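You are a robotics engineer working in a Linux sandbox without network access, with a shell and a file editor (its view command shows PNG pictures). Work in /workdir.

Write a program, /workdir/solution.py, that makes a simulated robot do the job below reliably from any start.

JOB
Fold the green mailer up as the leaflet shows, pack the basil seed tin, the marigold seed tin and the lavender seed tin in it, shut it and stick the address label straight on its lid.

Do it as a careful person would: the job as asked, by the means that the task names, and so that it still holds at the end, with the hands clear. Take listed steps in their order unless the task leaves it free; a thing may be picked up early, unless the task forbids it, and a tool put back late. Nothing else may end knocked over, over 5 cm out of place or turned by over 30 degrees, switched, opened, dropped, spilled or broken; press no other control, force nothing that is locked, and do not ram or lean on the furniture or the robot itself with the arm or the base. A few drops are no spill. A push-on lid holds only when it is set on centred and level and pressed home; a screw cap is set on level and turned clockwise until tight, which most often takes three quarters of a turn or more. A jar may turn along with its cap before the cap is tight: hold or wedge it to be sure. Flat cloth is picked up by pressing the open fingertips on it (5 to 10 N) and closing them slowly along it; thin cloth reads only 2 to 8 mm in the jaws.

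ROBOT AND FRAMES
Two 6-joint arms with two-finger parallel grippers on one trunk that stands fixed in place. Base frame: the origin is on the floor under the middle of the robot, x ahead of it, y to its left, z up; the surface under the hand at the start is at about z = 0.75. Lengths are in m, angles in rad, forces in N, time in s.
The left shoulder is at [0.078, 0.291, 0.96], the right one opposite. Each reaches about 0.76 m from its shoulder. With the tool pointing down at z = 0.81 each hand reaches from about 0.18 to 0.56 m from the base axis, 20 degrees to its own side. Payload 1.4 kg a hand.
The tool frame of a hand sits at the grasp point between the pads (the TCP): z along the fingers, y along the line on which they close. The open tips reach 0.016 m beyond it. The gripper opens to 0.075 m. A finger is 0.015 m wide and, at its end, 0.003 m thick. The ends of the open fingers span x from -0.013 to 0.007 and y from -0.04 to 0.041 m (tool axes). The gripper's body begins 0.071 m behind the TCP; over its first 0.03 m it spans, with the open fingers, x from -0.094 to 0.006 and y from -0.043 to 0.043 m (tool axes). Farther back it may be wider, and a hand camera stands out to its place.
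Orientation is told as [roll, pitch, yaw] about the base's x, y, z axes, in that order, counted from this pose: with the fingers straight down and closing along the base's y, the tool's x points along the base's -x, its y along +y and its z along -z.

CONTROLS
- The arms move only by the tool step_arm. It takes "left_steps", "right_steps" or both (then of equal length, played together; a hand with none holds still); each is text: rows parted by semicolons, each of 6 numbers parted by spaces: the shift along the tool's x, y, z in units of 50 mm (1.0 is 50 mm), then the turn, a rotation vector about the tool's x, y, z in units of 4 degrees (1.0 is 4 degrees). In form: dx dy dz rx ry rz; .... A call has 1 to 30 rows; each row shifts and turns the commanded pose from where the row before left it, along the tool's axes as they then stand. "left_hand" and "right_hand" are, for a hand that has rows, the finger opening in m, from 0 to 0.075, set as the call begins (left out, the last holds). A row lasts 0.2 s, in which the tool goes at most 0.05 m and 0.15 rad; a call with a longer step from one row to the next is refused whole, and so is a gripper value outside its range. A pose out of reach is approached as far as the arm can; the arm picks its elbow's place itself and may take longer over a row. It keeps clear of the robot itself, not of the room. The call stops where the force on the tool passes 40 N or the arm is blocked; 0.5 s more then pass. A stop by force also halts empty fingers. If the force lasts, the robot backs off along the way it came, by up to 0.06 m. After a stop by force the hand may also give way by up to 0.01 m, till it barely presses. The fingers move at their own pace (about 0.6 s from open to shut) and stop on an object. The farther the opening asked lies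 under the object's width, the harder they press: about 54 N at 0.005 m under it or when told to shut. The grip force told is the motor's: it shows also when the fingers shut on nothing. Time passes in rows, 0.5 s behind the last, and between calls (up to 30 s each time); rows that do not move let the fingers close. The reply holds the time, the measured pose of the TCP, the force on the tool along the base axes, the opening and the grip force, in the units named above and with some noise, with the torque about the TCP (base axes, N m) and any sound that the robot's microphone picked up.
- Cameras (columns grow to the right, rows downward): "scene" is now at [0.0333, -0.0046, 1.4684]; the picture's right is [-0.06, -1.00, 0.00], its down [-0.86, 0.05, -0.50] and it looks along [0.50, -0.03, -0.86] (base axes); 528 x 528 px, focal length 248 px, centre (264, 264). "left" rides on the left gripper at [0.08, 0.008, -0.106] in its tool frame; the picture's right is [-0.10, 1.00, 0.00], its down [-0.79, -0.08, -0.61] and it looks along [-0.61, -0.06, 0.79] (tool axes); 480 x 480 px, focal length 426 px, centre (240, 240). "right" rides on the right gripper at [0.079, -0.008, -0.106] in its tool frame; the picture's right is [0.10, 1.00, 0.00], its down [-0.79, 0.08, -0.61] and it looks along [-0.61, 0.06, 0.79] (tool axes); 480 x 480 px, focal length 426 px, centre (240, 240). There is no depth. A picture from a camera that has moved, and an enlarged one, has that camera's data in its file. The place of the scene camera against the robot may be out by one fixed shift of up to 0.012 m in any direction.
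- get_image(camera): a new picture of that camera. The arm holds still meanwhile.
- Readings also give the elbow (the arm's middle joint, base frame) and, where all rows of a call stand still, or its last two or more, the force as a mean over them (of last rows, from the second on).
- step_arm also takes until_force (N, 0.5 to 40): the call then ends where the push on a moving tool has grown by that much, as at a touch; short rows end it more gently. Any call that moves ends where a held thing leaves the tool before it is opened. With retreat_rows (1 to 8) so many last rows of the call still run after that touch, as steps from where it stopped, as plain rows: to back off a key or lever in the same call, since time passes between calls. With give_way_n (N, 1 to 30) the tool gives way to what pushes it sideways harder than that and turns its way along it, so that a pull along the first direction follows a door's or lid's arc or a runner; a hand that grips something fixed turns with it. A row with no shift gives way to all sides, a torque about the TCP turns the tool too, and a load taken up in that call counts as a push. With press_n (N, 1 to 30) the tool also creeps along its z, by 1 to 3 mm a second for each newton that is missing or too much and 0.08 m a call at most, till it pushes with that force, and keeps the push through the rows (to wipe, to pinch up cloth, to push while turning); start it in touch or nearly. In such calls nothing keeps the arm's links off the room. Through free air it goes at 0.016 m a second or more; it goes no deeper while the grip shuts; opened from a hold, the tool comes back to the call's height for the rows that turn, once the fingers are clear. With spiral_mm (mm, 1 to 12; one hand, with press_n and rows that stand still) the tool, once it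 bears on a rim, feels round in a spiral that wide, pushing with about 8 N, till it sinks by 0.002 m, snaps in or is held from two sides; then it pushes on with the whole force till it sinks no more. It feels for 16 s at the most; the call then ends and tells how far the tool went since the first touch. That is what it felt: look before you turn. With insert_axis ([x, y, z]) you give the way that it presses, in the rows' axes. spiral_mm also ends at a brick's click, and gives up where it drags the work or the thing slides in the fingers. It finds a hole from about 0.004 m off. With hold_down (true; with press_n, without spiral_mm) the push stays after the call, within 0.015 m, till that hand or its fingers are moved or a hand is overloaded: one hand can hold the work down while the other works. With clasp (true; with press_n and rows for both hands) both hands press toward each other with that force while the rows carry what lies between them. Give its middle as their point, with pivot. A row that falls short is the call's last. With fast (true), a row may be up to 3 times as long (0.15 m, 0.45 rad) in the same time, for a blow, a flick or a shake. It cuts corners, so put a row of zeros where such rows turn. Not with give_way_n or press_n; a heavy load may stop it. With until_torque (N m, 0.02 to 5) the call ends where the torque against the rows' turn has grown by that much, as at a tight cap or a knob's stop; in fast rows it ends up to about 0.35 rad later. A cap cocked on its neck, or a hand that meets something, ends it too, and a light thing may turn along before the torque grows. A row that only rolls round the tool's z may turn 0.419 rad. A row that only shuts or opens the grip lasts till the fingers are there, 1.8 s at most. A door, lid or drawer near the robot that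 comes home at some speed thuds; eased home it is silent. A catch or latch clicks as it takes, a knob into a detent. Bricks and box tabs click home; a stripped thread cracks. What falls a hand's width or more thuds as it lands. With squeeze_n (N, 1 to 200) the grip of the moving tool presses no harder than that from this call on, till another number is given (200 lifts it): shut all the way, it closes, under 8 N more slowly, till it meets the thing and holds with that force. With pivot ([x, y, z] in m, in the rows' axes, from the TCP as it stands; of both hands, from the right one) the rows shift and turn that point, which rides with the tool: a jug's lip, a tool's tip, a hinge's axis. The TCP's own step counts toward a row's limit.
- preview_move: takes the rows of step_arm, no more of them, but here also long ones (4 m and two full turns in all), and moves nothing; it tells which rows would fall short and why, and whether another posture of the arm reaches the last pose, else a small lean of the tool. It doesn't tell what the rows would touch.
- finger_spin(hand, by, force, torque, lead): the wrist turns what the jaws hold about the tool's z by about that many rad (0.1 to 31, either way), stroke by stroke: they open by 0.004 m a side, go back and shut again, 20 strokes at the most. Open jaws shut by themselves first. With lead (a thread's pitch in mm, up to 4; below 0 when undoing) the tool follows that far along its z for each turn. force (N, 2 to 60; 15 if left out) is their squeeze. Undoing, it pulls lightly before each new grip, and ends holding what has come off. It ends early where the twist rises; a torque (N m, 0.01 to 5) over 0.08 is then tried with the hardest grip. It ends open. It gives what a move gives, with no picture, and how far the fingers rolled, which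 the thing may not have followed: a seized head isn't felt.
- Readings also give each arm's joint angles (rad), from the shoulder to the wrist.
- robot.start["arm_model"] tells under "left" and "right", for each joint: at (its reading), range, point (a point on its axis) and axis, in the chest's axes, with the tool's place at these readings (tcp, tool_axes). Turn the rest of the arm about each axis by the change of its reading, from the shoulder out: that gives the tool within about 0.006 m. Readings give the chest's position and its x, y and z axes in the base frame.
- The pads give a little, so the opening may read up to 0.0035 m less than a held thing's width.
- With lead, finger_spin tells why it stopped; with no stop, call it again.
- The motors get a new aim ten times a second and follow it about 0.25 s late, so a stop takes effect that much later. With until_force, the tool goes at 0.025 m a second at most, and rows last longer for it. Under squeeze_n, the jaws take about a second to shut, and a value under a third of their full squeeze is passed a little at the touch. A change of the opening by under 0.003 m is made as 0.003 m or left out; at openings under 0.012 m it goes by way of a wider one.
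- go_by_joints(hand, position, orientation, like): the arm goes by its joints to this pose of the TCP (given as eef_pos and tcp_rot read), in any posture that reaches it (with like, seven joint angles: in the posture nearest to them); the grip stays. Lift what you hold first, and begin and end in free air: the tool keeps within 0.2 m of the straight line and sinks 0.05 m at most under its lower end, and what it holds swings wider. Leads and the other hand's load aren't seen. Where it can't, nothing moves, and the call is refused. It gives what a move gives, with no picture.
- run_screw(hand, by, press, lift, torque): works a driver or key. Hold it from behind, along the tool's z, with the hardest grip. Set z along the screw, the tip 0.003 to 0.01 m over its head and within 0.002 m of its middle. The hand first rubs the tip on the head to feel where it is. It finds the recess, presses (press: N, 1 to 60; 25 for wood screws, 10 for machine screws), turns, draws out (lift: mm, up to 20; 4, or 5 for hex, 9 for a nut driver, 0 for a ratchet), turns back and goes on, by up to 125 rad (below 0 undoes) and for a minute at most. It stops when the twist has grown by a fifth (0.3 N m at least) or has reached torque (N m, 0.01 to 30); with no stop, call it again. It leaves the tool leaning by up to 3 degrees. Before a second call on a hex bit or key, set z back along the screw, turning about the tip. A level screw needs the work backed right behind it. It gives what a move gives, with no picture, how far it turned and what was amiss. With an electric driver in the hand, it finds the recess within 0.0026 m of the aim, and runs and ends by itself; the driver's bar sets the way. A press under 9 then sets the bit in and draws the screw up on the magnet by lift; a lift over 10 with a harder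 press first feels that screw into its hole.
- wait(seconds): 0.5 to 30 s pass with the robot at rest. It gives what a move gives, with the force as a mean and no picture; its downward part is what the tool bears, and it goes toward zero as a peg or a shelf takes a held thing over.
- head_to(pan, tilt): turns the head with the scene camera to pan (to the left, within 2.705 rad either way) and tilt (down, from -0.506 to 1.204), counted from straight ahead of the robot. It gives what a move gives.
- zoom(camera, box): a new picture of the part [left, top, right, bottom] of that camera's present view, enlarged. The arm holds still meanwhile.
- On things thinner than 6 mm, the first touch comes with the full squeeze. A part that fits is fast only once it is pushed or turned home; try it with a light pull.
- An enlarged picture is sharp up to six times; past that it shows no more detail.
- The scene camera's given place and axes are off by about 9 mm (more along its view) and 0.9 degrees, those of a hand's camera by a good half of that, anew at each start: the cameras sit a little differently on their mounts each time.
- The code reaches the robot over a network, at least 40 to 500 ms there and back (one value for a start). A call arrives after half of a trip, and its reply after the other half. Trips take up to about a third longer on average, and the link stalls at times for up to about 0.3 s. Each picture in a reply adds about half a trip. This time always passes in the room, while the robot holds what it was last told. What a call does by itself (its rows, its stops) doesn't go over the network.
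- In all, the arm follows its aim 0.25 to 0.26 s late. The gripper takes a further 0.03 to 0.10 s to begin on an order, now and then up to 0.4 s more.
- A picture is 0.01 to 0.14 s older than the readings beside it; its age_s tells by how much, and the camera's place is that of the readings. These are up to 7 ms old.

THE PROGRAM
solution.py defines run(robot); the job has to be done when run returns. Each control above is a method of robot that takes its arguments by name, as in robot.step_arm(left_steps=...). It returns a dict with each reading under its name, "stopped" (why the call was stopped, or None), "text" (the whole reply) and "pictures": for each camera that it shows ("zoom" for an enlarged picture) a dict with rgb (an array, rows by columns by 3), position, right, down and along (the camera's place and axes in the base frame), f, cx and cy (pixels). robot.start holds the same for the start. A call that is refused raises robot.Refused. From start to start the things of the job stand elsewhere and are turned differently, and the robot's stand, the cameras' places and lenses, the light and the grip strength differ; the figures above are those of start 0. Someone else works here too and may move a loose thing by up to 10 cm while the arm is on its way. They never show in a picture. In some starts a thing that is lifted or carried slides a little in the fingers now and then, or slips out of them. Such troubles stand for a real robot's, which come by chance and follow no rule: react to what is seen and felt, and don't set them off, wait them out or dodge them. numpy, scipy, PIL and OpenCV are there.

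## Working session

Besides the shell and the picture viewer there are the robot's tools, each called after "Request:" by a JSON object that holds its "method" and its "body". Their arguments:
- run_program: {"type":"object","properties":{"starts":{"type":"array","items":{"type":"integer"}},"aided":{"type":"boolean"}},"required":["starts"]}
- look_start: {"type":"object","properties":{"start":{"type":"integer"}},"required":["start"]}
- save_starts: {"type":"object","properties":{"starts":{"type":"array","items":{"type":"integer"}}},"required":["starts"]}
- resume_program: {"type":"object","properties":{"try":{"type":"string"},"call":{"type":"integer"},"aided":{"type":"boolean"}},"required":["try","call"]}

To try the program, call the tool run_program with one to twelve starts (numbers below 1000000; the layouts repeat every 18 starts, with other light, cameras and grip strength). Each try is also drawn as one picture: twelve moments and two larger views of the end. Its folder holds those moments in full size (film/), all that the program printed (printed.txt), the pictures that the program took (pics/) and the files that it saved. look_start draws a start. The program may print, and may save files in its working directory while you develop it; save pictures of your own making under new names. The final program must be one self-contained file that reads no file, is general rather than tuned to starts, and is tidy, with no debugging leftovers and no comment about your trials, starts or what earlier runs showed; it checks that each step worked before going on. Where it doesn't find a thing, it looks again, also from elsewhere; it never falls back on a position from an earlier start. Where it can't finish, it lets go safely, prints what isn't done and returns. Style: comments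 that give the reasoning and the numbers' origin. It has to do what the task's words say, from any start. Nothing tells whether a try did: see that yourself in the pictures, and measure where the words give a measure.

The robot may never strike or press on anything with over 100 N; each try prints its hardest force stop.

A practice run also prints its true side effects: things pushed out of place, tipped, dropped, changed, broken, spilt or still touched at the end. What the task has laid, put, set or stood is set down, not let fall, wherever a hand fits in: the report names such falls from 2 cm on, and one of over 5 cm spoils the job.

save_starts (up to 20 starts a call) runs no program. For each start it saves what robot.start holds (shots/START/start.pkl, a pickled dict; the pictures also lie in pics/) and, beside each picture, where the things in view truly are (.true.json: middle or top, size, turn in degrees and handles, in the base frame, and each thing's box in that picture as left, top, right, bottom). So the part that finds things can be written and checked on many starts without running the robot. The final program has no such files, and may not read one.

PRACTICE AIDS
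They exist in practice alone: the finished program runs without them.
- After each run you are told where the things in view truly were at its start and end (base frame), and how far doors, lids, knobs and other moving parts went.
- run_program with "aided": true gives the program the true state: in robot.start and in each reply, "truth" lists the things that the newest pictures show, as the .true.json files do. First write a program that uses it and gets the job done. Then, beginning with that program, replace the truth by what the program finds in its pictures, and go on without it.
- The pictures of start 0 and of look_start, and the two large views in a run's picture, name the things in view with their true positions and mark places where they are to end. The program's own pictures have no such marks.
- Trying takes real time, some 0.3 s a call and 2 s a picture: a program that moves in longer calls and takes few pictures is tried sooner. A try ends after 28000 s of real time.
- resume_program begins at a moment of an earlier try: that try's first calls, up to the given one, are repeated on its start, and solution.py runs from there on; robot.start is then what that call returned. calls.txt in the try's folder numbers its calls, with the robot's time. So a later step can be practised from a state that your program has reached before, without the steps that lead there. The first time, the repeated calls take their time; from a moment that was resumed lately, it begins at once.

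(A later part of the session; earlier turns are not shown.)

View /workdir/view/a.png

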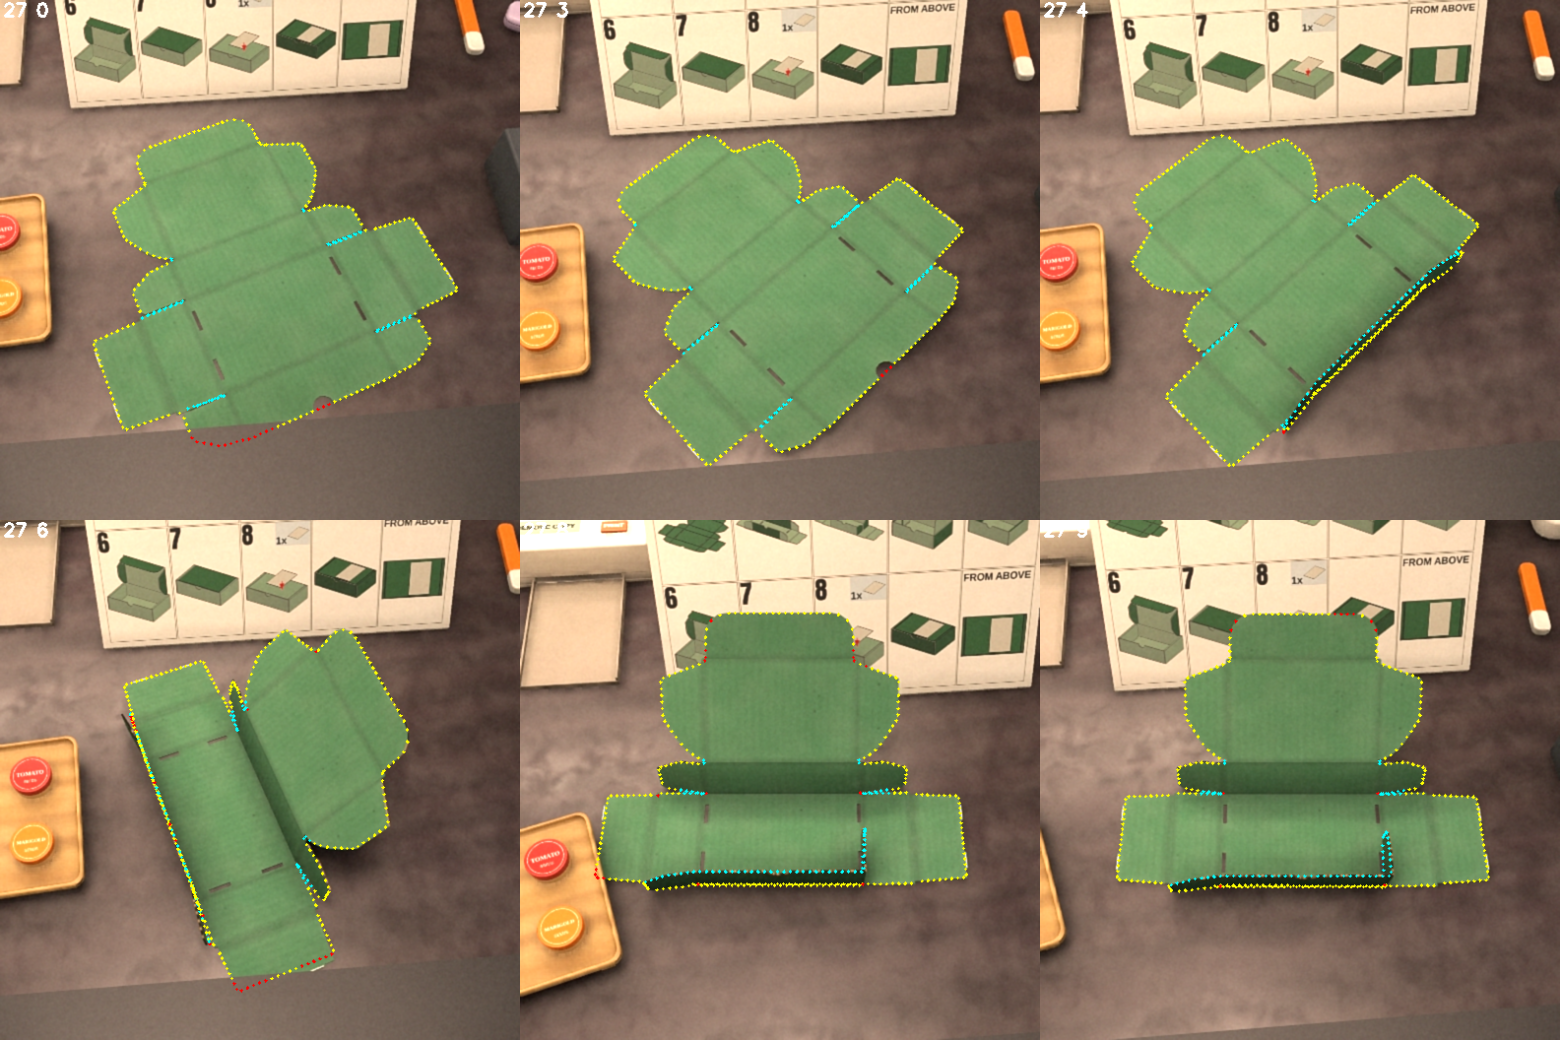

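```bash
cd /workdir; cat src/b_motion.py
```

```text
# ---------------------------------------------------------------- keeping clear

def block(centre, size):
    """An obstacle: centre is a pose or a point."""
    centre = np.asarray(centre, float)
    return inverse(centre if centre.ndim == 2 else shift(*centre)), np.array(size) / 2


ROBOT = [block((-30, 0, 700), (90, 90, 1400)), block((50, 0, 825), (240, 850, 80))]  # its pole and its shoulders' plate


def mailer_blocks(frame, angles, above=-np.inf):
    """The panels that reach higher than above."""
    poses = panel_poses(angles)
    return [block(frame @ poses[name] @ shift(*(p.min(0) + p.max(0)) / 2), np.ptp(p, axis=0) + 2 * Z)
            for name, (_, _, _, p) in PANELS.items() if apply(poses[name], p)[:, 2].max() > above]


# Balls (x, y, z, radius) that fill a finger and the hand, from the fingertips; after the given sizes and
# the hand cameras' pictures. A finger is a wedge: straight on the camera's side, sloping on the other.
FINGER = np.array([(0, 1, -4, 5), (-3, 2, -15, 8), (-11, 3, -28, 13), (-6, 6, -45, 12), (-32, 6, -48, 12),
                   (-8, 11, -66, 15), (-42, 11, -67, 15), (-78, 12, -74, 16)], float)
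PALM = np.array([(x, y, -92, 22) for x in (-14, -45, -76) for y in (-26, 0, 26)] +
                [(-44, 0, -128, 31), (-44, 0, -155, 31), (20, 0, -136, 14), (50, 0, -136, 14), (86, 0, -135, 27)], float)


def hand_balls(width):
    finger = FINGER + (0, width / 2, 0, 0)
    return np.vstack([finger, finger * (1, -1, 1, 1), PALM])


def placed(balls, at):
    return np.c_[apply(at, balls[:, :3]), balls[:, 3]]


def arm_balls(arm, q, width):
    """Balls that fill the hand, the wrist and forearm, and the upper arm with the shoulder."""
    tcp, p, axes = arm.chain(arm.true_joints(q))
    tcp, p = arm.stand @ tcp, apply(arm.stand, p)
    wrist = p[4] + axes[4] * ((p[5] - p[4]) @ axes[4])
    fore = [wrist + np.outer([-20, 18, 55], axes[4]), p[3] + np.outer([-20, 20], axes[3]), np.linspace(p[2], p[3], 7)]
    upper = [np.linspace(p[1], p[2], 5)[:-1], p[0] - np.outer([0, 45], Z)]
    return placed(hand_balls(width), tcp @ TIP), np.c_[np.vstack(fore), [44, 46, 50, 44, 44] + [38] * 7], np.c_[np.vstack(upper), np.full(6, 50)]


def apart(a, b):
    return (cdist(a[:, :3], b[:, :3]) - a[:, 3:] - b[:, 3]).min()


class Obstacles:
    def __init__(self, blocks, balls=np.array([[0, 0, 0, 0.0]])):
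        self.blocks, self.balls = blocks, balls

    def distance(self, centres, radii=0):
        """From the blocks to a set of balls, or to each of a stack of sets."""
        least = np.inf
        for frame, half in self.blocks:
            beyond = np.abs(apply(frame, centres)) - half
            outside = np.sqrt((np.maximum(beyond, 0) ** 2).sum(-1))
            least = np.minimum(least, (outside + np.minimum(beyond.max(-1), 0) - radii).min(-1))
        return least

    def clearance(self, arm, q, width):
        hand, fore, upper = arm_balls(arm, q, width)
        moving = np.vstack([hand, fore])
        return min(self.distance(moving[:, :3], moving[:, 3]), apart(self.balls, moving),
                   apart(upper, np.vstack([hand, self.balls])), apart(hand[-3:], fore[3:]) + 12)


def find_route(arm, start, goal, width, obstacles):
    """Joint-space corners from start to goal that keep clear; grows a tree from either end."""
    def clearance(q):
        return obstacles.clearance(arm, q, width)

    ends = [(q, clearance(q)) for q in (start, goal)]

    def free(a, b):
        for q in np.linspace(a, b, 2 + int(np.abs(b - a) @ LEVER / 14))[1:]:
            # 22 mm on the way, less only next to an end that is itself closer to something
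            need = min([22] + [c - 2 + .05 * np.abs(q - end) @ LEVER for end, c in ends])
            if clearance(q) < need or not arm.regular(q):
                return False
        return True

    if free(start, goal):
        return [goal]
    random, trees = np.random.default_rng(0), ([[start]], [[goal]])
    for attempt in range(400):
        via = start + (goal - start) * random.choice([0, .5, 1]) + random.normal(size=6) * min(.15 + attempt / 150, .6)
        via = np.clip(via, arm.range[:, 0] + .1, arm.range[:, 1] - .1)
        if not arm.regular(via) or clearance(via) < 22:
            continue
        ways = [min(tree, key=lambda way: np.abs(way[-1] - via) @ LEVER) for tree in trees]
        joined = [free(way[-1], via) for way in ways]
        if all(joined):
            corners, route = ways[0] + [via] + ways[1][::-1], [start]
            while len(corners) > 1:
                far = next(i for i in range(len(corners) - 1, 0, -1) if i == 1 or free(corners[0], corners[i]))
                corners = corners[far:]
                route.append(corners[0])
            return route[1:]
        for tree, way, ok in zip(trees, ways, joined):
            if ok:
                tree.append(way + [via])
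    raise Trouble(f"no clear way for the {arm.name} hand")


# ---------------------------------------------------------------- choosing a place on the table

def card_points(angles):
    poses = panel_poses(angles)
    points = np.vstack([apply(poses[name], np.vstack([p, (p + np.roll(p, 1, 0)) / 2])) for name, (_, _, _, p) in PANELS.items()])
    return points[np.unique(np.round(points / 25), axis=0, return_index=True)[1]]


def grid(*axes):
    return np.stack(np.meshgrid(*axes), -1).reshape(-1, len(axes))


class Role:
    """What a hand does in a part of a step: the telling poses (box frame) with their openings, the
    force with which it presses down in the first of them, and what the step needs to carry it out."""

    def __init__(self, side, poses, force=0, how=None):
        self.side, self.poses, self.force, self.how, self.tip = side, poses, force, how, poses[0][0]
        self.balls = np.vstack([placed(hand_balls(width), tip) for tip, width in poses])


def teams(workers, helpers, room=3):
    """The pairs of roles that the two hands can play without meeting."""
    return [(a, b) for a in workers for b in helpers if a.side != b.side and apart(a.balls, b.balls) > room]


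def alone(*roles):
    return [(role,) for role in roles]


class Placer:
    """Rates places (x, y, yaw) of the mailer for a step. A step has parts, and each part is a list of
    the teams that could do it. A rating of 1 is ample room, 0 is none."""

    def __init__(self, arms, things, edge, angles):
        self.arms, self.things, self.edge = arms, Obstacles([*ROBOT, *things]), edge
        self.card, self.robot = card_points(angles), Obstacles(ROBOT)
        # The floor may overhang the table's edge until the folded lid brings the weight forward.
        self.footing = [(x, y, 0) for x in (-35, 35) for y in (-50 if angles["tuck"] > 60 else -20, 50)]

    def on_table(self, places):
        frames = box_frame(*places.T)
        supported = apply(frames, self.footing)[..., 0].min(-1) - self.edge
        return np.minimum(1 + supported / 15, .3 + self.things.distance(apply(frames, self.card)) / 20)

    def bound(self, role, places):
        """Ratings of the hand and the joints; quick, for many places at once."""
        frames, rating = box_frame(*places.T), np.ones(len(places))
        for tip, _ in role.poses:
            left = rating > 0
            rating[left] = np.minimum(rating[left], self.arms[role.side].closed_form(frames[left] @ tip)[1] / .3)
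        if role.force:  # it needs the table under it
            rating = np.minimum(rating, ((frames @ role.tip)[:, 0, 3] - self.edge - 5) / 25)
        left = rating > 0
        rating[left] = np.minimum(rating[left], self.things.distance(apply(frames[left], role.balls[:, :3]), role.balls[:, 3]) / 25)
        return rating

    def whole_arm(self, role, place):
        """The rating of the rest of the arm, and the balls that the hand and the forearm fill."""
        frame, arm, rating, filled = box_frame(*place), self.arms[role.side], 1, []
        tray = Obstacles([block(frame @ shift(0, 0, 25), (174, 108, 52))])
        for tip, width in role.poses:
            q = arm.closed_form(frame @ tip)[0] - arm.offset
            hand, fore, upper = arm_balls(arm, q, width)
            filled.append((hand, fore))
            rating = min(rating, self.things.distance(fore[:, :3], fore[:, 3]) / 25, apart(upper, hand) / 25, apart(hand[-3:], fore[3:]) / 15,
                         ((fore[:, 2] - fore[:, 3]).min() - TABLE_Z) / 25, tray.distance(fore[:, :3], fore[:, 3]) / 15)
            if tip[2, 3] < 15 or tip is role.tip:
                # Near its base an arm is so stiff that a touch some mm too deep stops it; 0.6 mm per N is ample.
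                j = arm.jacobian(q)[0][:3]
                rating = min(rating, (np.linalg.eigvalsh(j / STIFFNESS @ j.T)[0] - .1) / .5)
            # The robot checks the aim, which lies far below a hand that presses, and it goes by its readings.
            if tip is role.tip:
                q = q - role.force * j[2] / STIFFNESS
                rating = min(rating, .4 + min((q - arm.range[:, 0]).min(), (arm.range[:, 1] - q).min()) / .15)
            aimed = placed(hand_balls(width), arm.chain(q)[0] @ TIP)
            rating = min(rating, .2 + self.robot.distance(aimed[:, :3], aimed[:, 3]) / 20)
        return rating, *map(np.vstack, zip(*filled))

    def together(self, team, place, known):
        """The rating of a team's arms; known keeps those of single roles at this place."""
        known.update({role: self.whole_arm(role, place) for role in team if role not in known})
        ratings, hands, fores = zip(*[known[role] for role in team])
        if len(team) == 1 or min(ratings) < 0:
            return min(ratings)
        return min(*ratings, apart(fores[0], np.vstack([hands[1], fores[1]])) / 20, apart(hands[0], fores[1]) / 20)

    def bounds(self, part, places):
        """A row of bounds for each team."""
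        known = {role: self.bound(role, places) for role in {role for team in part for role in team}}
        return np.array([np.minimum(known[team[0]], known[team[-1]]) for team in part])

    def cast(self, parts, place, bounds=None, least=0):
        """The rating of a place, and the best team for each part. Of teams that are as good, the first."""
        rating, chosen = 1, []
        for part, bound in zip(parts, bounds or [self.bounds(part, place[None])[:, 0] for part in parts]):
            top, best, known = least, None, {}
            for k in np.argsort(-bound, kind="stable"):
                if min(bound[k], rating) <= top or len(known) > (25 if bounds else 200):
                    break
                score = min(bound[k], self.together(part[k], place, known))
                if score > top:
                    top, best = score, part[k]
            if not best:
                return 0, None
            rating = min(rating, top)
            chosen.append(best)
        return rating, chosen

    def best(self, parts, near):
        """The best place and its rating; of equally good ones, the nearest."""
        best, top, rated = near, -np.inf, 0
        coarse = grid(np.arange(self.edge + 20, 520, 14), np.arange(-300, 170, 16), np.arange(-108, 61, 6))
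        for fine in (False, True):
            places = best + grid(*np.outer([5, 6, 2], np.arange(-2, 3))) if fine else coarse
            places = places[self.on_table(places) > 0]
            for part in parts:
                places = places[self.bounds(alone(*{team[0] for team in part}), places).max(0) > 0]
            bounds = [self.bounds(part, places) for part in parts]
            bound = np.min([self.on_table(places)] + [b.max(0) for b in bounds], 0)
            cost = np.hypot(*(places - near)[:, :2].T) / 1500 + np.abs(places - near)[:, 2] / 400
            for k in np.argsort(cost - bound)[:120]:
                if bound[k] - cost[k] > top:
                    rating = min(bound[k], self.cast(parts, places[k], [b[:, k] for b in bounds], max(0, top + cost[k]))[0])
                    if rating > 0 and rating - cost[k] > top:
                        best, top, rated = places[k], rating - cost[k], rating
        return best, rated

    def way(self, start, goal, grips):
        """Places that lead round the other things toward goal, as far as one of the teams reaches, and that team."""
        vias = (start + goal) / 2 + grid(*np.outer([25, 25, (goal - start)[2] / 10], np.arange(-4, 5)))
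        f = np.linspace(0, 1, 13)[:, None, None]
        ways = np.swapaxes((1 - f) ** 2 * start + 2 * f * (1 - f) * (2 * vias - (start + goal) / 2) + f ** 2 * goal, 0, 1)
        lack = 1 - np.minimum(self.on_table(ways.reshape(-1, 3)), 1).reshape(len(ways), -1)
        length = np.linalg.norm(np.diff(ways, axis=1) * [1, 1, 2], axis=2).sum(1)
        way = ways[np.argmin((lack ** 2).sum(1) + length / 300)]

        def merit(ratings):
            ratings = np.minimum.accumulate(ratings)
            count = (ratings > .15).sum()
            return count + min(ratings[count - 1], .6) if count else 0

        bounds, top, best, known = self.bounds(grips, way), 2, None, [{} for _ in way]
        for k in sorted(range(len(grips)), key=lambda k: -merit(bounds[k])):
            if merit(bounds[k]) > top:
                for i in range(0, int(merit(bounds[k])), 2):
                    bounds[k, i] = min(bounds[k, i], self.together(grips[k], way[i], known[i]))
                if merit(bounds[k]) > top:
                    top, best = merit(bounds[k]), grips[k]
        if not best:
            raise Trouble("the mailer can't be moved from where it lies")
        return way[:int(top)], best


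# ---------------------------------------------------------------- moving

def between(a, b, step, twist):
    """Poses after a up to b, at most step mm and twist degrees apart."""
    distance, angle = gap(a, b)
    n = max(1, int(np.ceil(max(distance / step, angle / twist))))
    return [blend(a, b, k / n) for k in range(1, n + 1)]


class Hand:
    """One arm's readings and orders. Its soft, sticky joints are aimed beyond where they are to go:
    by the slack, by what the wanted push bends them, and by a trim learnt from the readings."""

    def __init__(self, start, side):
        self.arm, self.side, self.name, self.adrift = Arm(start, side), side, NAME[side], False
        self.read(start)
        self.start_anew()

    def read(self, reply):
        self.tcp = tcp_pose(reply, self.name)
        # The pose is given with more digits than the joints.
        self.q = self.arm.refine(self.tcp @ TIP, np.array(reply[self.name + "_joint angles"])[JOINTS])
        self.width = reply[self.name + "_gripper_width"] * 1000
        self.force = np.array(reply[self.name + "_ft_force"])
        self.adrift |= f"{self.name} hand out of reach" in reply.get("text", "")

    def start_anew(self):
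        """After a stop, the robot counts rows from where the hand is."""
        self.aim, self.goal, self.target = self.tcp, self.q, self.q
        self.lead, self.trim, self.push = np.zeros(6), np.zeros(6), np.zeros(3)

    @property
    def tip(self):
        return self.arm.tip(self.q)

    @property
    def wanted(self):
        return self.arm.tip(self.goal)

    @property
    def lag(self):
        return self.wanted[:3, 3] - self.tip[:3, 3]

    def aims(self, goals, push, trim):
        """TCP aims for a run of joint goals; push and trim fade to their new values over five rows."""
        aims = []
        for k, goal in enumerate(goals, 1):
            f = min(1, k / min(5, len(goals)))
            force = self.push + f * (push - self.push)
            target = goal + self.trim + f * (trim - self.trim) + force @ self.arm.jacobian(goal)[0][:3] / STIFFNESS
            self.lead = np.clip(self.lead + 8 * (target - self.target), -SLACK, SLACK)
            self.target = target
            aims.append(self.arm.chain(target + self.lead)[0])
        self.goal, self.push, self.trim = goals[-1], push, trim
        return aims

    def row(self, aim):
        step, self.aim = inverse(self.aim) @ aim, aim
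        return " ".join(f"{v:.5f}" for v in np.r_[step[:3, 3] / 50, np.degrees(log_rot(step[:3, :3])) / 4])

    def corrected_trim(self, limit, free=None):
        """The trim that takes up what the hand lacks (but not along free), pushing with limit N at most."""
        j, _ = self.arm.jacobian(self.q)
        error = j @ (self.goal - self.q)
        if free is not None:
            error[:3] -= free * (error[:3] @ free)
        trim = self.trim + .8 * np.linalg.solve(j, error)
        force = np.linalg.solve(j.T, STIFFNESS * trim)[:3]
        return trim * min(1, limit / (np.linalg.norm(force) + 1e-9))


class Body:
    """Moves of one or both hands. Poses are those of the fingertips, in the base frame."""

    def __init__(self, robot):
        self.robot, self.clicks = robot, 0
        self.hands = {side: Hand(robot.start, side) for side in (RIGHT, LEFT)}

    def call(self, control, **arguments):
        reply = getattr(self.robot, control)(**arguments)
        for hand in self.hands.values():
            hand.read(reply)
        self.clicks += "".join(re.findall("heard:.*", reply["text"])).count("click")
        return reply

    def play(self, goals, widths={}, pushes={}, trims={}, **options):
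        """Plays lists of joint goals, a row each. Pushes stay until changed, trims end unless given."""
        count = max(map(len, goals.values()))
        aims = {side: self.hands[side].aims(run + run[-1:] * (count - len(run)), np.array(pushes.get(side, self.hands[side].push), float),
                                            trims.get(side, np.zeros(6))) for side, run in goals.items()}
        options.update({NAME[side] + "_hand": width / 1000 for side, width in widths.items()})
        hitches = 0
        while count:
            rows, numbers = {side: [] for side in aims}, []
            for k in range(count):
                # A call has up to 30 rows, each up to 50 mm and 8.6 degrees long.
                legs = {side: (self.hands[side].aim, run[k]) for side, run in aims.items()}
                parts = max(len(between(*leg, 48, 8.3)) for leg in legs.values())
                if len(numbers) + parts > 30:
                    break
                numbers += [k] * parts
                for side, leg in legs.items():
                    rows[side] += [self.hands[side].row(blend(*leg, (i + 1) / parts)) for i in range(parts)]
            stop = self.call("step_arm", **options, **{NAME[side] + "_steps": ";".join(run) for side, run in rows.items()})["stopped"]
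            done = numbers[-1] + 1
            if stop and hitches < 3 and ("left the tool" in stop or not any(f"{NAME[side]} hand" in stop for side in goals)):
                # Card that gives way in the jaws ends a call, and so does a jolt of the hand that holds the
                # mailer down. Both hands then lose their aims, and take them up again.
                row = re.search(r"row (\d+)", stop)
                done, hitches = numbers[min(int(row[1]), len(numbers)) - 1] if row else 0, hitches + 1
                for side, hand in self.hands.items():
                    aims.setdefault(side, [hand.aim] * count)
                    hand.aim = hand.tcp
            elif stop:
                for hand in self.hands.values():
                    hand.start_anew()
                raise Trouble(f"a move was stopped: {stop}")
            aims, count = {side: run[done:] for side, run in aims.items()}, count - done

    def joint_goals(self, paths, step):
        """Straight legs through each hand's poses; both hands take each leg in the same time."""
        paths = {side: [self.hands[side].wanted] + (p if isinstance(p, list) else [p]) for side, p in paths.items()}
        goals = {side: [] for side in paths}
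        for k in range(max(map(len, paths.values())) - 1):
            legs = {side: (p + p[-1:] * (k + 1))[k:k + 2] for side, p in paths.items()}
            n = max(len(between(*leg, step, min(step * .4, 7))) for leg in legs.values())
            for side, leg in legs.items():
                goals[side] += [self.hands[side].arm.solve(blend(*leg, (i + 1) / n)) for i in range(n)]
        return goals

    def move(self, paths, step=12, widths={}, pushes={}, keep=False):
        """step is the way per row of 0.2 s; keep retains the trims."""
        goals = {side: run + run[-1:] for side, run in self.joint_goals(paths, step).items()}
        self.play(goals, widths, pushes, {side: self.hands[side].trim * keep for side in paths})

    def follow(self, paths, limit, step=8, rows=2, free=None, widths={}, pushes={}):
        """Moves against a resistance: a few rows at a time, each time making up for the lag."""
        goals = self.joint_goals(paths, step)
        for first in range(0, max(map(len, goals.values())), rows):
            self.play({side: run[first:first + rows] for side, run in goals.items()}, {} if first else widths, pushes,
                      {side: self.hands[side].corrected_trim(limit, free) for side in paths})

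    def settle(self, side, limit=4, within=1.2, rounds=3, free=None):
        hand = self.hands[side]
        for _ in range(rounds):
            lag = hand.lag if free is None else hand.lag - free * (hand.lag @ free)
            if np.linalg.norm(lag) < within:
                break
            self.play({side: [hand.goal] * 2}, trims={side: hand.corrected_trim(limit, free)})

    def press(self, side, force, rows=5):
        hand = self.hands[side]
        self.play({side: [hand.goal] * rows}, pushes={side: force}, trims={side: hand.trim})

    def grip(self, side, width, squeeze=200):
        hand = self.hands[side]
        self.play({side: [hand.goal] * (6 if squeeze < 200 else 3)}, {side: width}, trims={side: hand.trim}, squeeze_n=squeeze)

    def obstacles(self, side, blocks):
        other = self.hands[-side]
        return Obstacles(blocks, np.vstack(arm_balls(other.arm, other.q, other.width)))

    def travel(self, side, goal, blocks, width=None):
        """Through free air to a pose or to joint angles, round the blocks and the other arm."""
        hand = self.hands[side]
        goal = hand.arm.solve(goal) if np.ndim(goal) == 2 else np.array(goal, float)
        route = find_route(hand.arm, hand.goal, goal, max(hand.width, width or 0), self.obstacles(side, blocks))
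        goals = []
        for a, b in zip([hand.goal] + route, route):
            fine = np.linspace(a, b, 40)
            tcps = [hand.arm.chain(q)[0] for q in fine]
            # Rows of 35 mm or 7 degrees, and no joint faster than 0.12 rad a row.
            rows = np.cumsum([0] + [max(*(gap(s, t) / np.array([35, 7])), np.abs(fine[1] - a).max() / .12, 1e-6)
                                    for s, t in zip(tcps, tcps[1:])])
            goals += [a + (b - a) * f for f in np.interp(np.linspace(0, rows[-1], int(rows[-1]) + 2), rows, np.linspace(0, 1, 40))]
        self.play({side: goals + [goal]}, {} if width is None else {side: width}, {side: np.zeros(3)})
        if hand.adrift or np.abs(hand.q - goal).max() > .08:
            # The robot has cut a row short and counts on from elsewhere; an absolute order sets that right.
            tcp = hand.arm.chain(goal)[0]
            self.call("go_by_joints", hand=hand.name, position=list(tcp[:3, 3] / 1000), like=list(np.insert(goal, 2, 0)),
                      orientation=list(Rotation.from_matrix(tcp[:3, :3] @ DOWN).as_euler("xyz")))
            hand.aim, hand.lead, hand.adrift = tcp, np.zeros(6), False
            if np.abs(hand.q - goal).max() > .08:
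                raise Trouble(f"the {hand.name} hand did not get where it was sent")
```

```bash
cd /workdir; cat src/c_things.py; cat src/d_moves.py
```

```text
# ---------------------------------------------------------------- seeing the other things
# Sizes and heights were measured on enlarged pictures.

TRAY_SIDE, TRAY_FLOOR, TRAY_RIM = 170, 24, 31
TIN_RADIUS, TIN_HEIGHT, TIN_RING = 21, 17, 17.7  # a white ring is printed round the name on each lid
TIN_HUES = {"basil": 125, "marigold": 29, "lavender": 282, "tomato": 3}
FEEDER_TOP = 75


def rectangles(mask, xs, ys):
    """Middle, short and long side, direction of the long side and filled share of each patch of a top view."""
    step = xs[1] - xs[0]
    for contour in cv2.findContours(mask.astype(np.uint8), cv2.RETR_EXTERNAL, cv2.CHAIN_APPROX_NONE)[0]:
        if len(contour) * step > 100:
            corners = cv2.boxPoints(cv2.minAreaRect(contour))[:, ::-1] * step + (xs[0], ys[0])
            short, long = sorted(np.diff(corners[:3], axis=0), key=np.linalg.norm)
            sides = np.linalg.norm([short, long], axis=1)
            yield corners.mean(0), sides, unit([*long, 0]) * np.sign(long[0] or 1), cv2.contourArea(contour) * step ** 2 / sides.prod()


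def axes_round(point, half, step):
    return [np.arange(middle - half, middle + half, step) for middle in point[:2]]


def first_step(xs, steps, least):
    """Where the first great step lies; each of the steps spans 10 of the xs. The last x if there is none."""
    first = np.argmax(steps > least)
    return xs[5 + first + np.argmax(steps[first:first + 12])] if steps.max() > least else xs[-1]


def find_table_edge(picture, frame):
    """The first line across the whole table on the way from the mailer to the robot, whose plate hides all within 195."""
    xs = np.arange(frame[0, 3] - 20, 194, -1.0)
    light = np.log(picture.top_view(xs, np.arange(-450, 350, 4.0), TABLE_Z) + 10)
    return first_step(xs, np.abs(np.median(light[10:] - light[:-10], axis=1)).max(-1), .12)


def find_leaflet(picture, frame):
    """The x at which the wide, pale leaflet stands; only clutter lies beyond."""
    xs = np.arange(frame[0, 3] + 100, 900, 1.0)
    light = np.log(np.percentile(picture.top_view(xs, np.arange(-600, 400, 4.0), TABLE_Z).min(-1), 75, axis=1) + 10)
    return first_step(xs, light[10:] - light[:-10], .25)


def find_tray(picture):
    """The pose of the one square of its size that is coloured like wood."""
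    xs, ys = np.arange(150, 800, 2.0), np.arange(-650, 650, 2.0)
    red, green, blue = np.moveaxis(picture.top_view(xs, ys, TABLE_Z + TRAY_RIM), -1, 0)
    wood = tidy((red - blue > .33 * red + 8) & (green < red), 3, 1)
    options = [(np.abs(sides - TRAY_SIDE).max(), *middle, *ahead) for middle, sides, ahead, _ in rectangles(wood, xs, ys)]
    if not options or min(options)[0] > 35:
        raise Trouble("the tray is not in view")
    _, x, y, *ahead = min(options)
    return pose(np.c_[ahead, cross(Z, ahead), Z], (x, y, TABLE_Z))


def find_tins(picture, near, half, floor):
    """{name: foot} of the tins that stand within half of a point, on something floor above the table."""
    step, top = .5, TABLE_Z + floor + TIN_HEIGHT
    xs, ys = axes_round(near, half + TIN_RADIUS, step)
    view = picture.top_view(xs, ys, top)
    pale = np.log(view.min(-1) + 20)
    lines = np.clip(cv2.GaussianBlur(pale, (0, 0), .5 / step) - cv2.GaussianBlur(pale, (0, 0), 1.6 / step), -.04, .04) / .04
    radius = np.hypot(*np.mgrid[-50:51, -50:51]) * step
    ring, beside = np.abs(radius - TIN_RING) < .6, np.abs(np.abs(radius - TIN_RING) - 1.8) < .6
    match = cv2.filter2D(lines, -1, ring / ring.sum() / 2 - beside / beside.sum() / 2)
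    found = {}
    for _ in range(4):
        row, column = np.unravel_index(match.argmax(), match.shape)
        if match[row, column] < .3:
            break
        away = np.hypot(xs[:, None] - xs[row], ys - ys[column])
        colour = np.median(view[away < TIN_RING - 2], axis=0)
        hue = cv2.cvtColor(colour[None, None] / 255, cv2.COLOR_RGB2HSV)[0, 0, 0]
        name = min(TIN_HUES, key=lambda name: abs((TIN_HUES[name] - hue + 180) % 360 - 180))
        found.setdefault(name, np.array([xs[row], ys[column], TABLE_Z + floor]))
        if globals().get('VERBOSE'): print('      ring %.2f hue %.0f' % (match[row, column], hue), name)  #D
        match[away < 1.7 * TIN_RADIUS] = 0
    return found


def find_label(picture, near, half, z):
    """The pose of the label if it lies level at about this height, with x along it and away from the
    robot, and how much larger than life it looks."""
    step = max(.5, half / 300)
    xs, ys = axes_round(near, half, step)
    pale = picture.top_view(xs, ys, z).min(-1)
    options = []
    for share in (.5, .7):
        white = pale > share * np.percentile(pale, 99.7) + (1 - share) * np.median(pale)
        for middle, sides, ahead, filled in rectangles(tidy(white, 3 / step, 2 / step), xs, ys):
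            ratios = sides / (2 * LABEL_HALF[:2])
            if np.abs(ratios - 1).max() < .15 and filled > .8:
                options.append((share + np.ptp(ratios) - filled, *middle, ratios.mean(), *ahead))
    if not options:
        raise Trouble("the label is not in view")
    _, x, y, ratio, *ahead = min(options)
    return pose(np.c_[ahead, cross(Z, ahead), Z], (x, y, z)), ratio


# ---------------------------------------------------------------- calibration

class Calibration:
    """Fits the errors of the arms' readings and of the three cameras' places to views of the flat blank."""
    SCENE = np.array([10, 10, 14, 16, 16, 16])  # spread of the scene camera's place (mm, mrad), after the task's figures

    def __init__(self, arms, scene):
        self.arms, self.given, self.scene = arms, scene, scene
        self.views, self.places, self.errors = [], np.zeros((0, 3)), np.zeros(54)

    def new_place(self, frame, *fit):
        """The scene camera has found the blank at a new place."""
        self.places = np.vstack([self.places, place_of(frame)])
        self.add(0, None, *fit)

    def forget(self, first, last):
        del self.views[first:last]
        self.solve()

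    @property
    def frame(self):
        return box_frame(*self.places[-1])

    def add(self, side, q, camera, covariance):
        """side is 0 for the scene camera. An arm strays from its model by about 1 mm and 3 mrad."""
        stray = np.diag([1, 1, 1, 9, 9, 9]) * (1 if side else .05)
        self.views.append((side, q, camera, np.linalg.cholesky(np.linalg.inv(covariance + stray)).T, len(self.places) - 1))
        self.solve()

    def use(self, x):
        self.errors, self.places = x[:54], x[54:].reshape(-1, 3)
        self.scene = self.given @ nudge(x[:6] * self.SCENE)
        for arm, errors in zip(self.arms.values(), x[6:54].reshape(2, -1)):
            arm.set_errors(errors)

    def solve(self):
        def misfit(x):
            self.use(x)
            rows = [self.errors, (x - start)[54:] / 100]
            for side, q, camera, weight, number in self.views:
                place = self.arms[side].camera(q) if side else self.scene
                row = weight @ nudge_of(inverse(box_frame(*self.places[number])) @ place @ inverse(camera))
                rows.append(row / (1 + row @ row / 40) ** .25)  # a view that fits badly counts less
            return np.concatenate(rows)

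        start = np.r_[self.errors, self.places.ravel()]
        self.use(least_squares(misfit, start, max_nfev=4).x)


def survey_views(arm, frame, obstacles, count):
    """Joint angles for views of the blank's outline, as unlike as can be; the first sees the most of it."""
    random, options = np.random.default_rng(1), []
    outline = apply(frame, EDGE_POINT[EDGE_CUT])
    for _ in range(4000):
        back = lean(*random.uniform(-48, 48, 2))
        tip = hand_pose(apply(frame, random.uniform((-170, -110, 60), (170, 200, 230))), back, random.normal(size=3))
        q, room = arm.closed_form(tip)
        seen = apply(inverse(tip @ inverse(TIP) @ arm.lens), outline)
        across, down = seen[:, :2].T / seen[:, 2].clip(1)
        # The fingers fill the lower part of the picture.
        points = ((np.abs(across) < .5) & (down > -.5) & (down < -.05 + .5 * np.abs(across))).sum()
        if room > .25 and points > 60 and obstacles.clearance(arm, q, 75) > 40:
            options.append((points, *q))
    if len(options) < count:
        raise Trouble(f"the {arm.name} hand has no view of the mailer")
    options = np.array(sorted(options, reverse=True))[:, 1:]
    chosen = [0]
    while len(chosen) < count:
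        chosen.append(cdist(options * (2, 2, 2, 1.5, 1.5, .6), options[chosen] * (2, 2, 2, 1.5, 1.5, .6)).min(1).argmax())
    tour, rest = chosen[:1], chosen[1:]
    while rest:
        tour.append(rest.pop(np.abs(options[rest] - options[tour[-1]]).max(1).argmin()))
    return options[tour]


# ---------------------------------------------------------------- the hands' poses, in the box frame

PARKED = np.array([-.8, -.2, 1.95, 1.15, 1.57, 0])  # joints: drawn back and swung out of the scene camera's view


def lean(right, back):
    """Direction from the fingertips to the wrist of a hand that leans by so many degrees."""
    return unit([np.tan(np.radians(right)), np.tan(np.radians(back)), 1])


def back_off(distance):
    return shift(0, 0, -distance)


def touching(point, back, camera, finger=None, width=0):
    """Pose that has at point the camera-side corner of the fingertip which lies toward finger."""
    axes = hand_pose((0, 0, 0), back, camera)
    across = 0 if finger is None else np.sign(axes[:3, 1] @ finger) * width / 2
    return shift(*(point - apply(axes, (6, across, 0)))) @ axes


def along(keys, parts):
    keys = np.array(keys, float)
    return [a + (b - a) * f for a, b in zip(keys, keys[1:]) for f in np.linspace(0, 1, parts + 1)[1:]]


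def holds(side, spots, force, *states, leans=(14, 25, 36), twists=(0, -45, 45, -90, 90)):
    """Shut fingers that press on one of the spots, leaning any way that clears the card in these states."""
    card, roles = Obstacles([panel for angles in states for panel in mailer_blocks(np.eye(4), angles, spots[0][2] + 6)]), []
    for slope in leans:
        for heading, twist in grid(range(0, 360, 30), twists if slope < 30 else twists[:3]):
            back, camera = (cos(heading) * sin(slope), sin(heading) * sin(slope), cos(slope)), (cos(heading + twist), sin(heading + twist), 0)
            roles += [Role(side, [(touching(np.array(spot), back, np.array(camera)), 0)], force) for spot in spots]
    return [role for role in roles if card.distance(role.balls[:, :3], role.balls[:, 3]) > 3]


def drag_grips(angles):
    """Both hands on the shut lid, or on the flat blank and so far apart that they turn it without slipping."""
    if angles["lid"] > 70:
        return teams(*[holds(side, [(side * 62, 0, 51)], 9, leans=(12, 22), twists=(0, -90, 90)) for side in (RIGHT, LEFT)], 20)
    spots = [(110, 0, 2), (160, 0, 2), (95, 168, 2), (30, 230, 2)]
    rights, lefts = (holds(side, [(side * x, y, z) for x, y, z in spots], 9, angles, leans=(12,), twists=(0, -90, 90)) for side in (RIGHT, LEFT))
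    return [(a, b) for a in rights for b in lefts if np.linalg.norm((a.tip - b.tip)[:3, 3]) > 210]


def wall_grips(angle):
    """Pinches on the front wall, beside its thumb notch."""
    wall = panel_poses({"front": angle})["front"]
    tips = [wall @ hand_pose((x, -FLOOR_Y - 25, MID), (sin(out * camera), -cos(out), 0), camera * X)
            for out in (15, 0, 35, -15) for camera in (1, -1) for x in (-35, 35)]
    return alone(*[Role(side, [(tip, 30), (tip @ back_off(40), 30)]) for tip in tips for side in (RIGHT, LEFT)])


class Edge:
    """The free edge of a flat flap. A fingertip is too blunt to get under it. So one finger presses on
    the card behind the crease, the other squeezes against the edge and lifts it by friction as the
    hand tilts; the crease keeps enough of that bend for a fingertip."""
    opening = 40

    def __init__(self, point, outward, span, camera, camera_lean, slope=30):
        self.point, self.outward, self.span, self.camera, self.slope = np.array(point, float), outward, span, camera, slope
        self.upright = Z + camera * np.tan(np.radians(camera_lean))

    def pry(self, tilt):
        # Turned by 4 degrees so that the fingertip's lowest corner meets the edge first.
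        heel = self.point - self.span * self.outward + 2 * Z
        flat = touching(heel, self.upright, self.camera, -self.outward, self.span + 6)
        return turn(cross(self.outward, Z), tilt, heel) @ turn(cross(self.outward, self.camera), 4, heel) @ flat

    def lift(self, inward, z):
        """The hand leans outward by its slope, and the outer fingertip is so far within the flat edge."""
        back = self.upright + self.outward * np.tan(np.radians(self.slope))
        return touching(self.point - inward * self.outward + z * Z, back, self.camera, self.outward, self.opening)

    def role(self, side, *poses):
        return Role(side, [(self.pry(0), self.span + 6), (self.pry(28), self.span), *poses], PRY_FORCE, self)


PRY_FORCE = 18
FRONT_EDGES = [Edge((x, -103, 0), -Y, 62, camera * X, camera_lean, slope)
               for slope in (30, 20) for camera_lean in (16, 28, 5) for x in (-70, 70, -40, 40) for camera in (1, -1)]
# The back wall is folded with the lid pointing to the right: the robot is then toward +x.
TUCK_EDGE = Edge((0, 253.3, 0), Y, 62, X, 10, 35)


def side_edge(side):
    return Edge((side * 188.5, -22, 0), side * X, 46, -Y, 14)


def front_arc(edge, angle):
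    radius = np.interp(angle, [10, 60], [45, 38])
    return edge.lift(WALL - radius * cos(angle), 1 + radius * sin(angle))


def lid_grasp(back, lid, x=-15, y=TUCK_Y - 11):
    """The jaws reach over the tuck onto the lid and hold both as one flat piece."""
    return panel_poses({"back": back, "lid": lid})["lid"] @ hand_pose((x, y, MID), (sin(9), cos(9), 0), X)


def ear_push(side, wall, angle, wall_angle):
    """Shut fingers on the outside of an ear of the "front" or "back" wall. A push high up would tip the
    wall inward and jam the ear on the card below it, so the tips begin low and rise. Later they sink
    again, and their drag keeps the wall from being pushed outward."""
    out, end = np.interp(angle, [20, 80], [41, 34]), -1 if wall == "front" else 1
    ear = panel_poses({wall: wall_angle, (wall + " ear", side): angle})[wall + " ear", side]
    x, y, _ = apply(ear, (side * (EAR_X + out), end * (FLOOR_Y + 14), -5))
    at = x, y, np.interp(angle, [0, 55, 150], [11, 25, 15])
    if wall == "front":
        return hand_pose(at, lean(side * 42, np.interp(angle, [10, 150], [-18, 7])), side * X)
    # Held sideways, the hand clears the lid's wing.
    return hand_pose(at, lean(side * np.interp(angle, [40, 120], [42, 28]), np.interp(angle, [10, 150], [4, -33])), -Y)


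def ear_grasp(side, wall, wall_angle):
    """Pinch from above on an ear that is folded in."""
    _, crease, axis, _ = PANELS[wall]
    end = np.sign(crease[1])
    return turn(axis, wall_angle - 90, crease) @ hand_pose((side * EAR_X, end * (FLOOR_Y - 27), 28), lean(0, -12 - 8 * end), -Y)


def inner_wall(side, outer, roll):
    """roll is the angle of the inner wall against the outer one; the narrow top takes little of it."""
    return panel_poses({("outer", side): outer, ("top", side): roll / 8, ("inner", side): roll * 7 / 8})["inner", side]


def on_inner_wall(side, outer, roll, depth):
    return apply(inner_wall(side, outer, roll), (side * (188.5 - depth), -12, 0))


def rim_push(side, roll, overlap, off=0):
    """Shut, upright fingers with the inner wall's rim on their back, so much above the tip. Pushed
    edgewise like this, the inner wall rises and the outer wall stays flat."""
    return touching(on_inner_wall(side, 0, roll, 0) + (side * (3.5 + off), 0, -overlap), lean(0, -14), -Y)


def face_push(side, roll):
    return touching(on_inner_wall(side, 0, roll, 19), lean(side * 25, -14), -Y, -side * X, 6)


def inner_grasp(side, outer, roll):
    return inner_wall(side, outer, roll) @ hand_pose((side * 166.5, -6, MID), (side * cos(14), -sin(14), 0), -Y)


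def straddle(side, outer, height, slope, width):
    """The outer finger's tip on the outer wall, height from its crease; the other finger is over the box."""
    at = apply(turn(-side * Y, outer, (side * FLOOR_X, 0, MID)), (side * (FLOOR_X + height), -12, 0))
    return touching(at, lean(side * slope, -14), -Y, side * X, width)


def ridge_press(side, swing, height, width=58):
    """The inner finger keeps the rolled wall shut with its straight edge, while the open hand swings
    round it by so many degrees until the other finger stands over the wall's ridge."""
    back = lean(side * np.interp(swing, [0, 80], [0, -4]), np.interp(swing, [0, 60], [-14, -28]))
    return touching(np.array([side * 80.5, -18, height]), back, (side * sin(swing), -cos(swing), 0), (-side, -1, 0), width)


def ridge_hold(side, y=0):
    """The sloping side of the shut fingers lies on a finished side wall, the hand well outside the box."""
    return hand_pose((side * 87, y, 52), lean(side * 34, 0), (-side * cos(35), -sin(35), 0)) @ shift(13, 0, 9)


def lid_poses(opened, tuck=0):
    """The panels with the tray finished and the lid opened by so many degrees; 90 is upright."""
    return panel_poses({"back": 90, "lid": 90 - opened, "tuck": tuck})


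def tuck_grasp(side, out, opened=90, tuck=0):
    """Pinch over the tuck's rim; the hand leans out to its own side by so many degrees."""
    return lid_poses(opened, tuck)["tuck"] @ hand_pose((side * (out - 10), TUCK_Y + 19, MID), (side * sin(out), cos(out), 0), side * X)


def over_tuck(side, out, opened, tuck):
    """The open jaws stand upright over the tuck's rim, the back finger the nearer to it."""
    rim, upright = (apply(lid_poses(*angles)["tuck"], TUCK_EDGE.point) for angles in ((opened, tuck), (90, 0)))
    return shift(*(rim - upright + (opened - 90) * np.array([0, -.3, .1]))) @ tuck_grasp(side, out)


def wing_push(side, angle):
    """Shut fingers on the outside of a wing of the upright lid."""
    wing = panel_poses({"back": 90, ("wing", side): angle})["wing", side]
    at = apply(wing, (side * (WING_X + np.interp(angle, [20, 80], [26, 29])), LID_Y + 60, -5))
    return hand_pose(at, lean(side * 52, np.interp(angle, [0, 150], [8, -35])), side * X)


def lid_push(side, opened, width, forward):
    """The back finger is on the lid's outside, 27 from the tuck's crease, or hooks that crease while
    the lid leans back. The hand leans forward by so many degrees."""
    lid = lid_poses(opened)["lid"]
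    at = apply(lid, (side * 10, TUCK_Y - 27, 0)) if opened < 90 else apply(lid, (side * 10, TUCK_Y, 0)) - np.interp(opened, [90, 130], [27, 20]) * Z
    return touching(at, lean(side * 22, -forward), side * X, Y, width)


def wedge(opened, tuck):
    """The arguments of lid_push that put the front fingertip on the tuck, as far from the crease."""
    return opened, 54 * cos(tuck / 2) + 2, tuck / 2 - opened


def tin_grasp(foot, toward):
    """Pinch on a tin that stands at foot; the hand leans 25 degrees toward its camera's side."""
    return hand_pose(np.add(foot, 6 * Z), Z + np.tan(np.radians(25)) * np.array(toward), np.array(toward))


# The first tin goes to the back, the others in front of it on either side: 7 apart and clear of the wings.
TIN_PLACES = {"basil": tin_grasp((0, 20, 2), -Y), "marigold": tin_grasp((43, -5, 2), -X),
              "lavender": tin_grasp((-43, -5, 2), (-cos(20), -sin(20), 0))}


# The leaflet has the label 20 right of the lid's middle, its long side from front to back.
LABEL_HALF = np.array([30, 47.5, 0])
LABEL_AT = np.array([20, FLOOR_Y - (TUCK_Y - LID_Y) / 2, 51])
LABEL_GRIPS = [(40, 1, 0), (45, 1, 0), (40, 1, 10), (45, 1, 10), (40, 1, 20)]  # pitch, camera and swing, the best first


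def label_pinch(tip, ahead, pitch, camera, swing):
    """The jaws on the end of a label that runs toward ahead. They slope by pitch and are swung in their
    own plane; camera is 1 to have the camera on the left."""
    return hand_pose(tip, Z * sin(pitch) - ahead * cos(pitch), camera * cross(Z, ahead)) @ turn(Y, swing)


def label_peel(label, grip):
    """The way to the free end of the label on its feeder, the grasp, and the way up and back that peels it off."""
    ahead = label[:3, 0]
    grasp = label_pinch(apply(label, (-32, 0, 2)), ahead, *grip)
    return [grasp @ back_off(60)] + [shift(*(up * Z - back * ahead)) @ grasp for back, up in ((0, 0), (4, 20), (22, 50), (35, 110))]


def label_lay(slope, grip, free=80):
    """The label's far end is on the lid, and its free length rises to the jaws at this slope."""
    return label_pinch(LABEL_AT + (0, LABEL_HALF[1] - free * cos(slope), free * sin(slope)), Y, *grip)


def lid_touch(side, x, y, out=25, back=0):
    return touching(LABEL_AT + (x, y, 0), lean(side * out, back), side * X)
```

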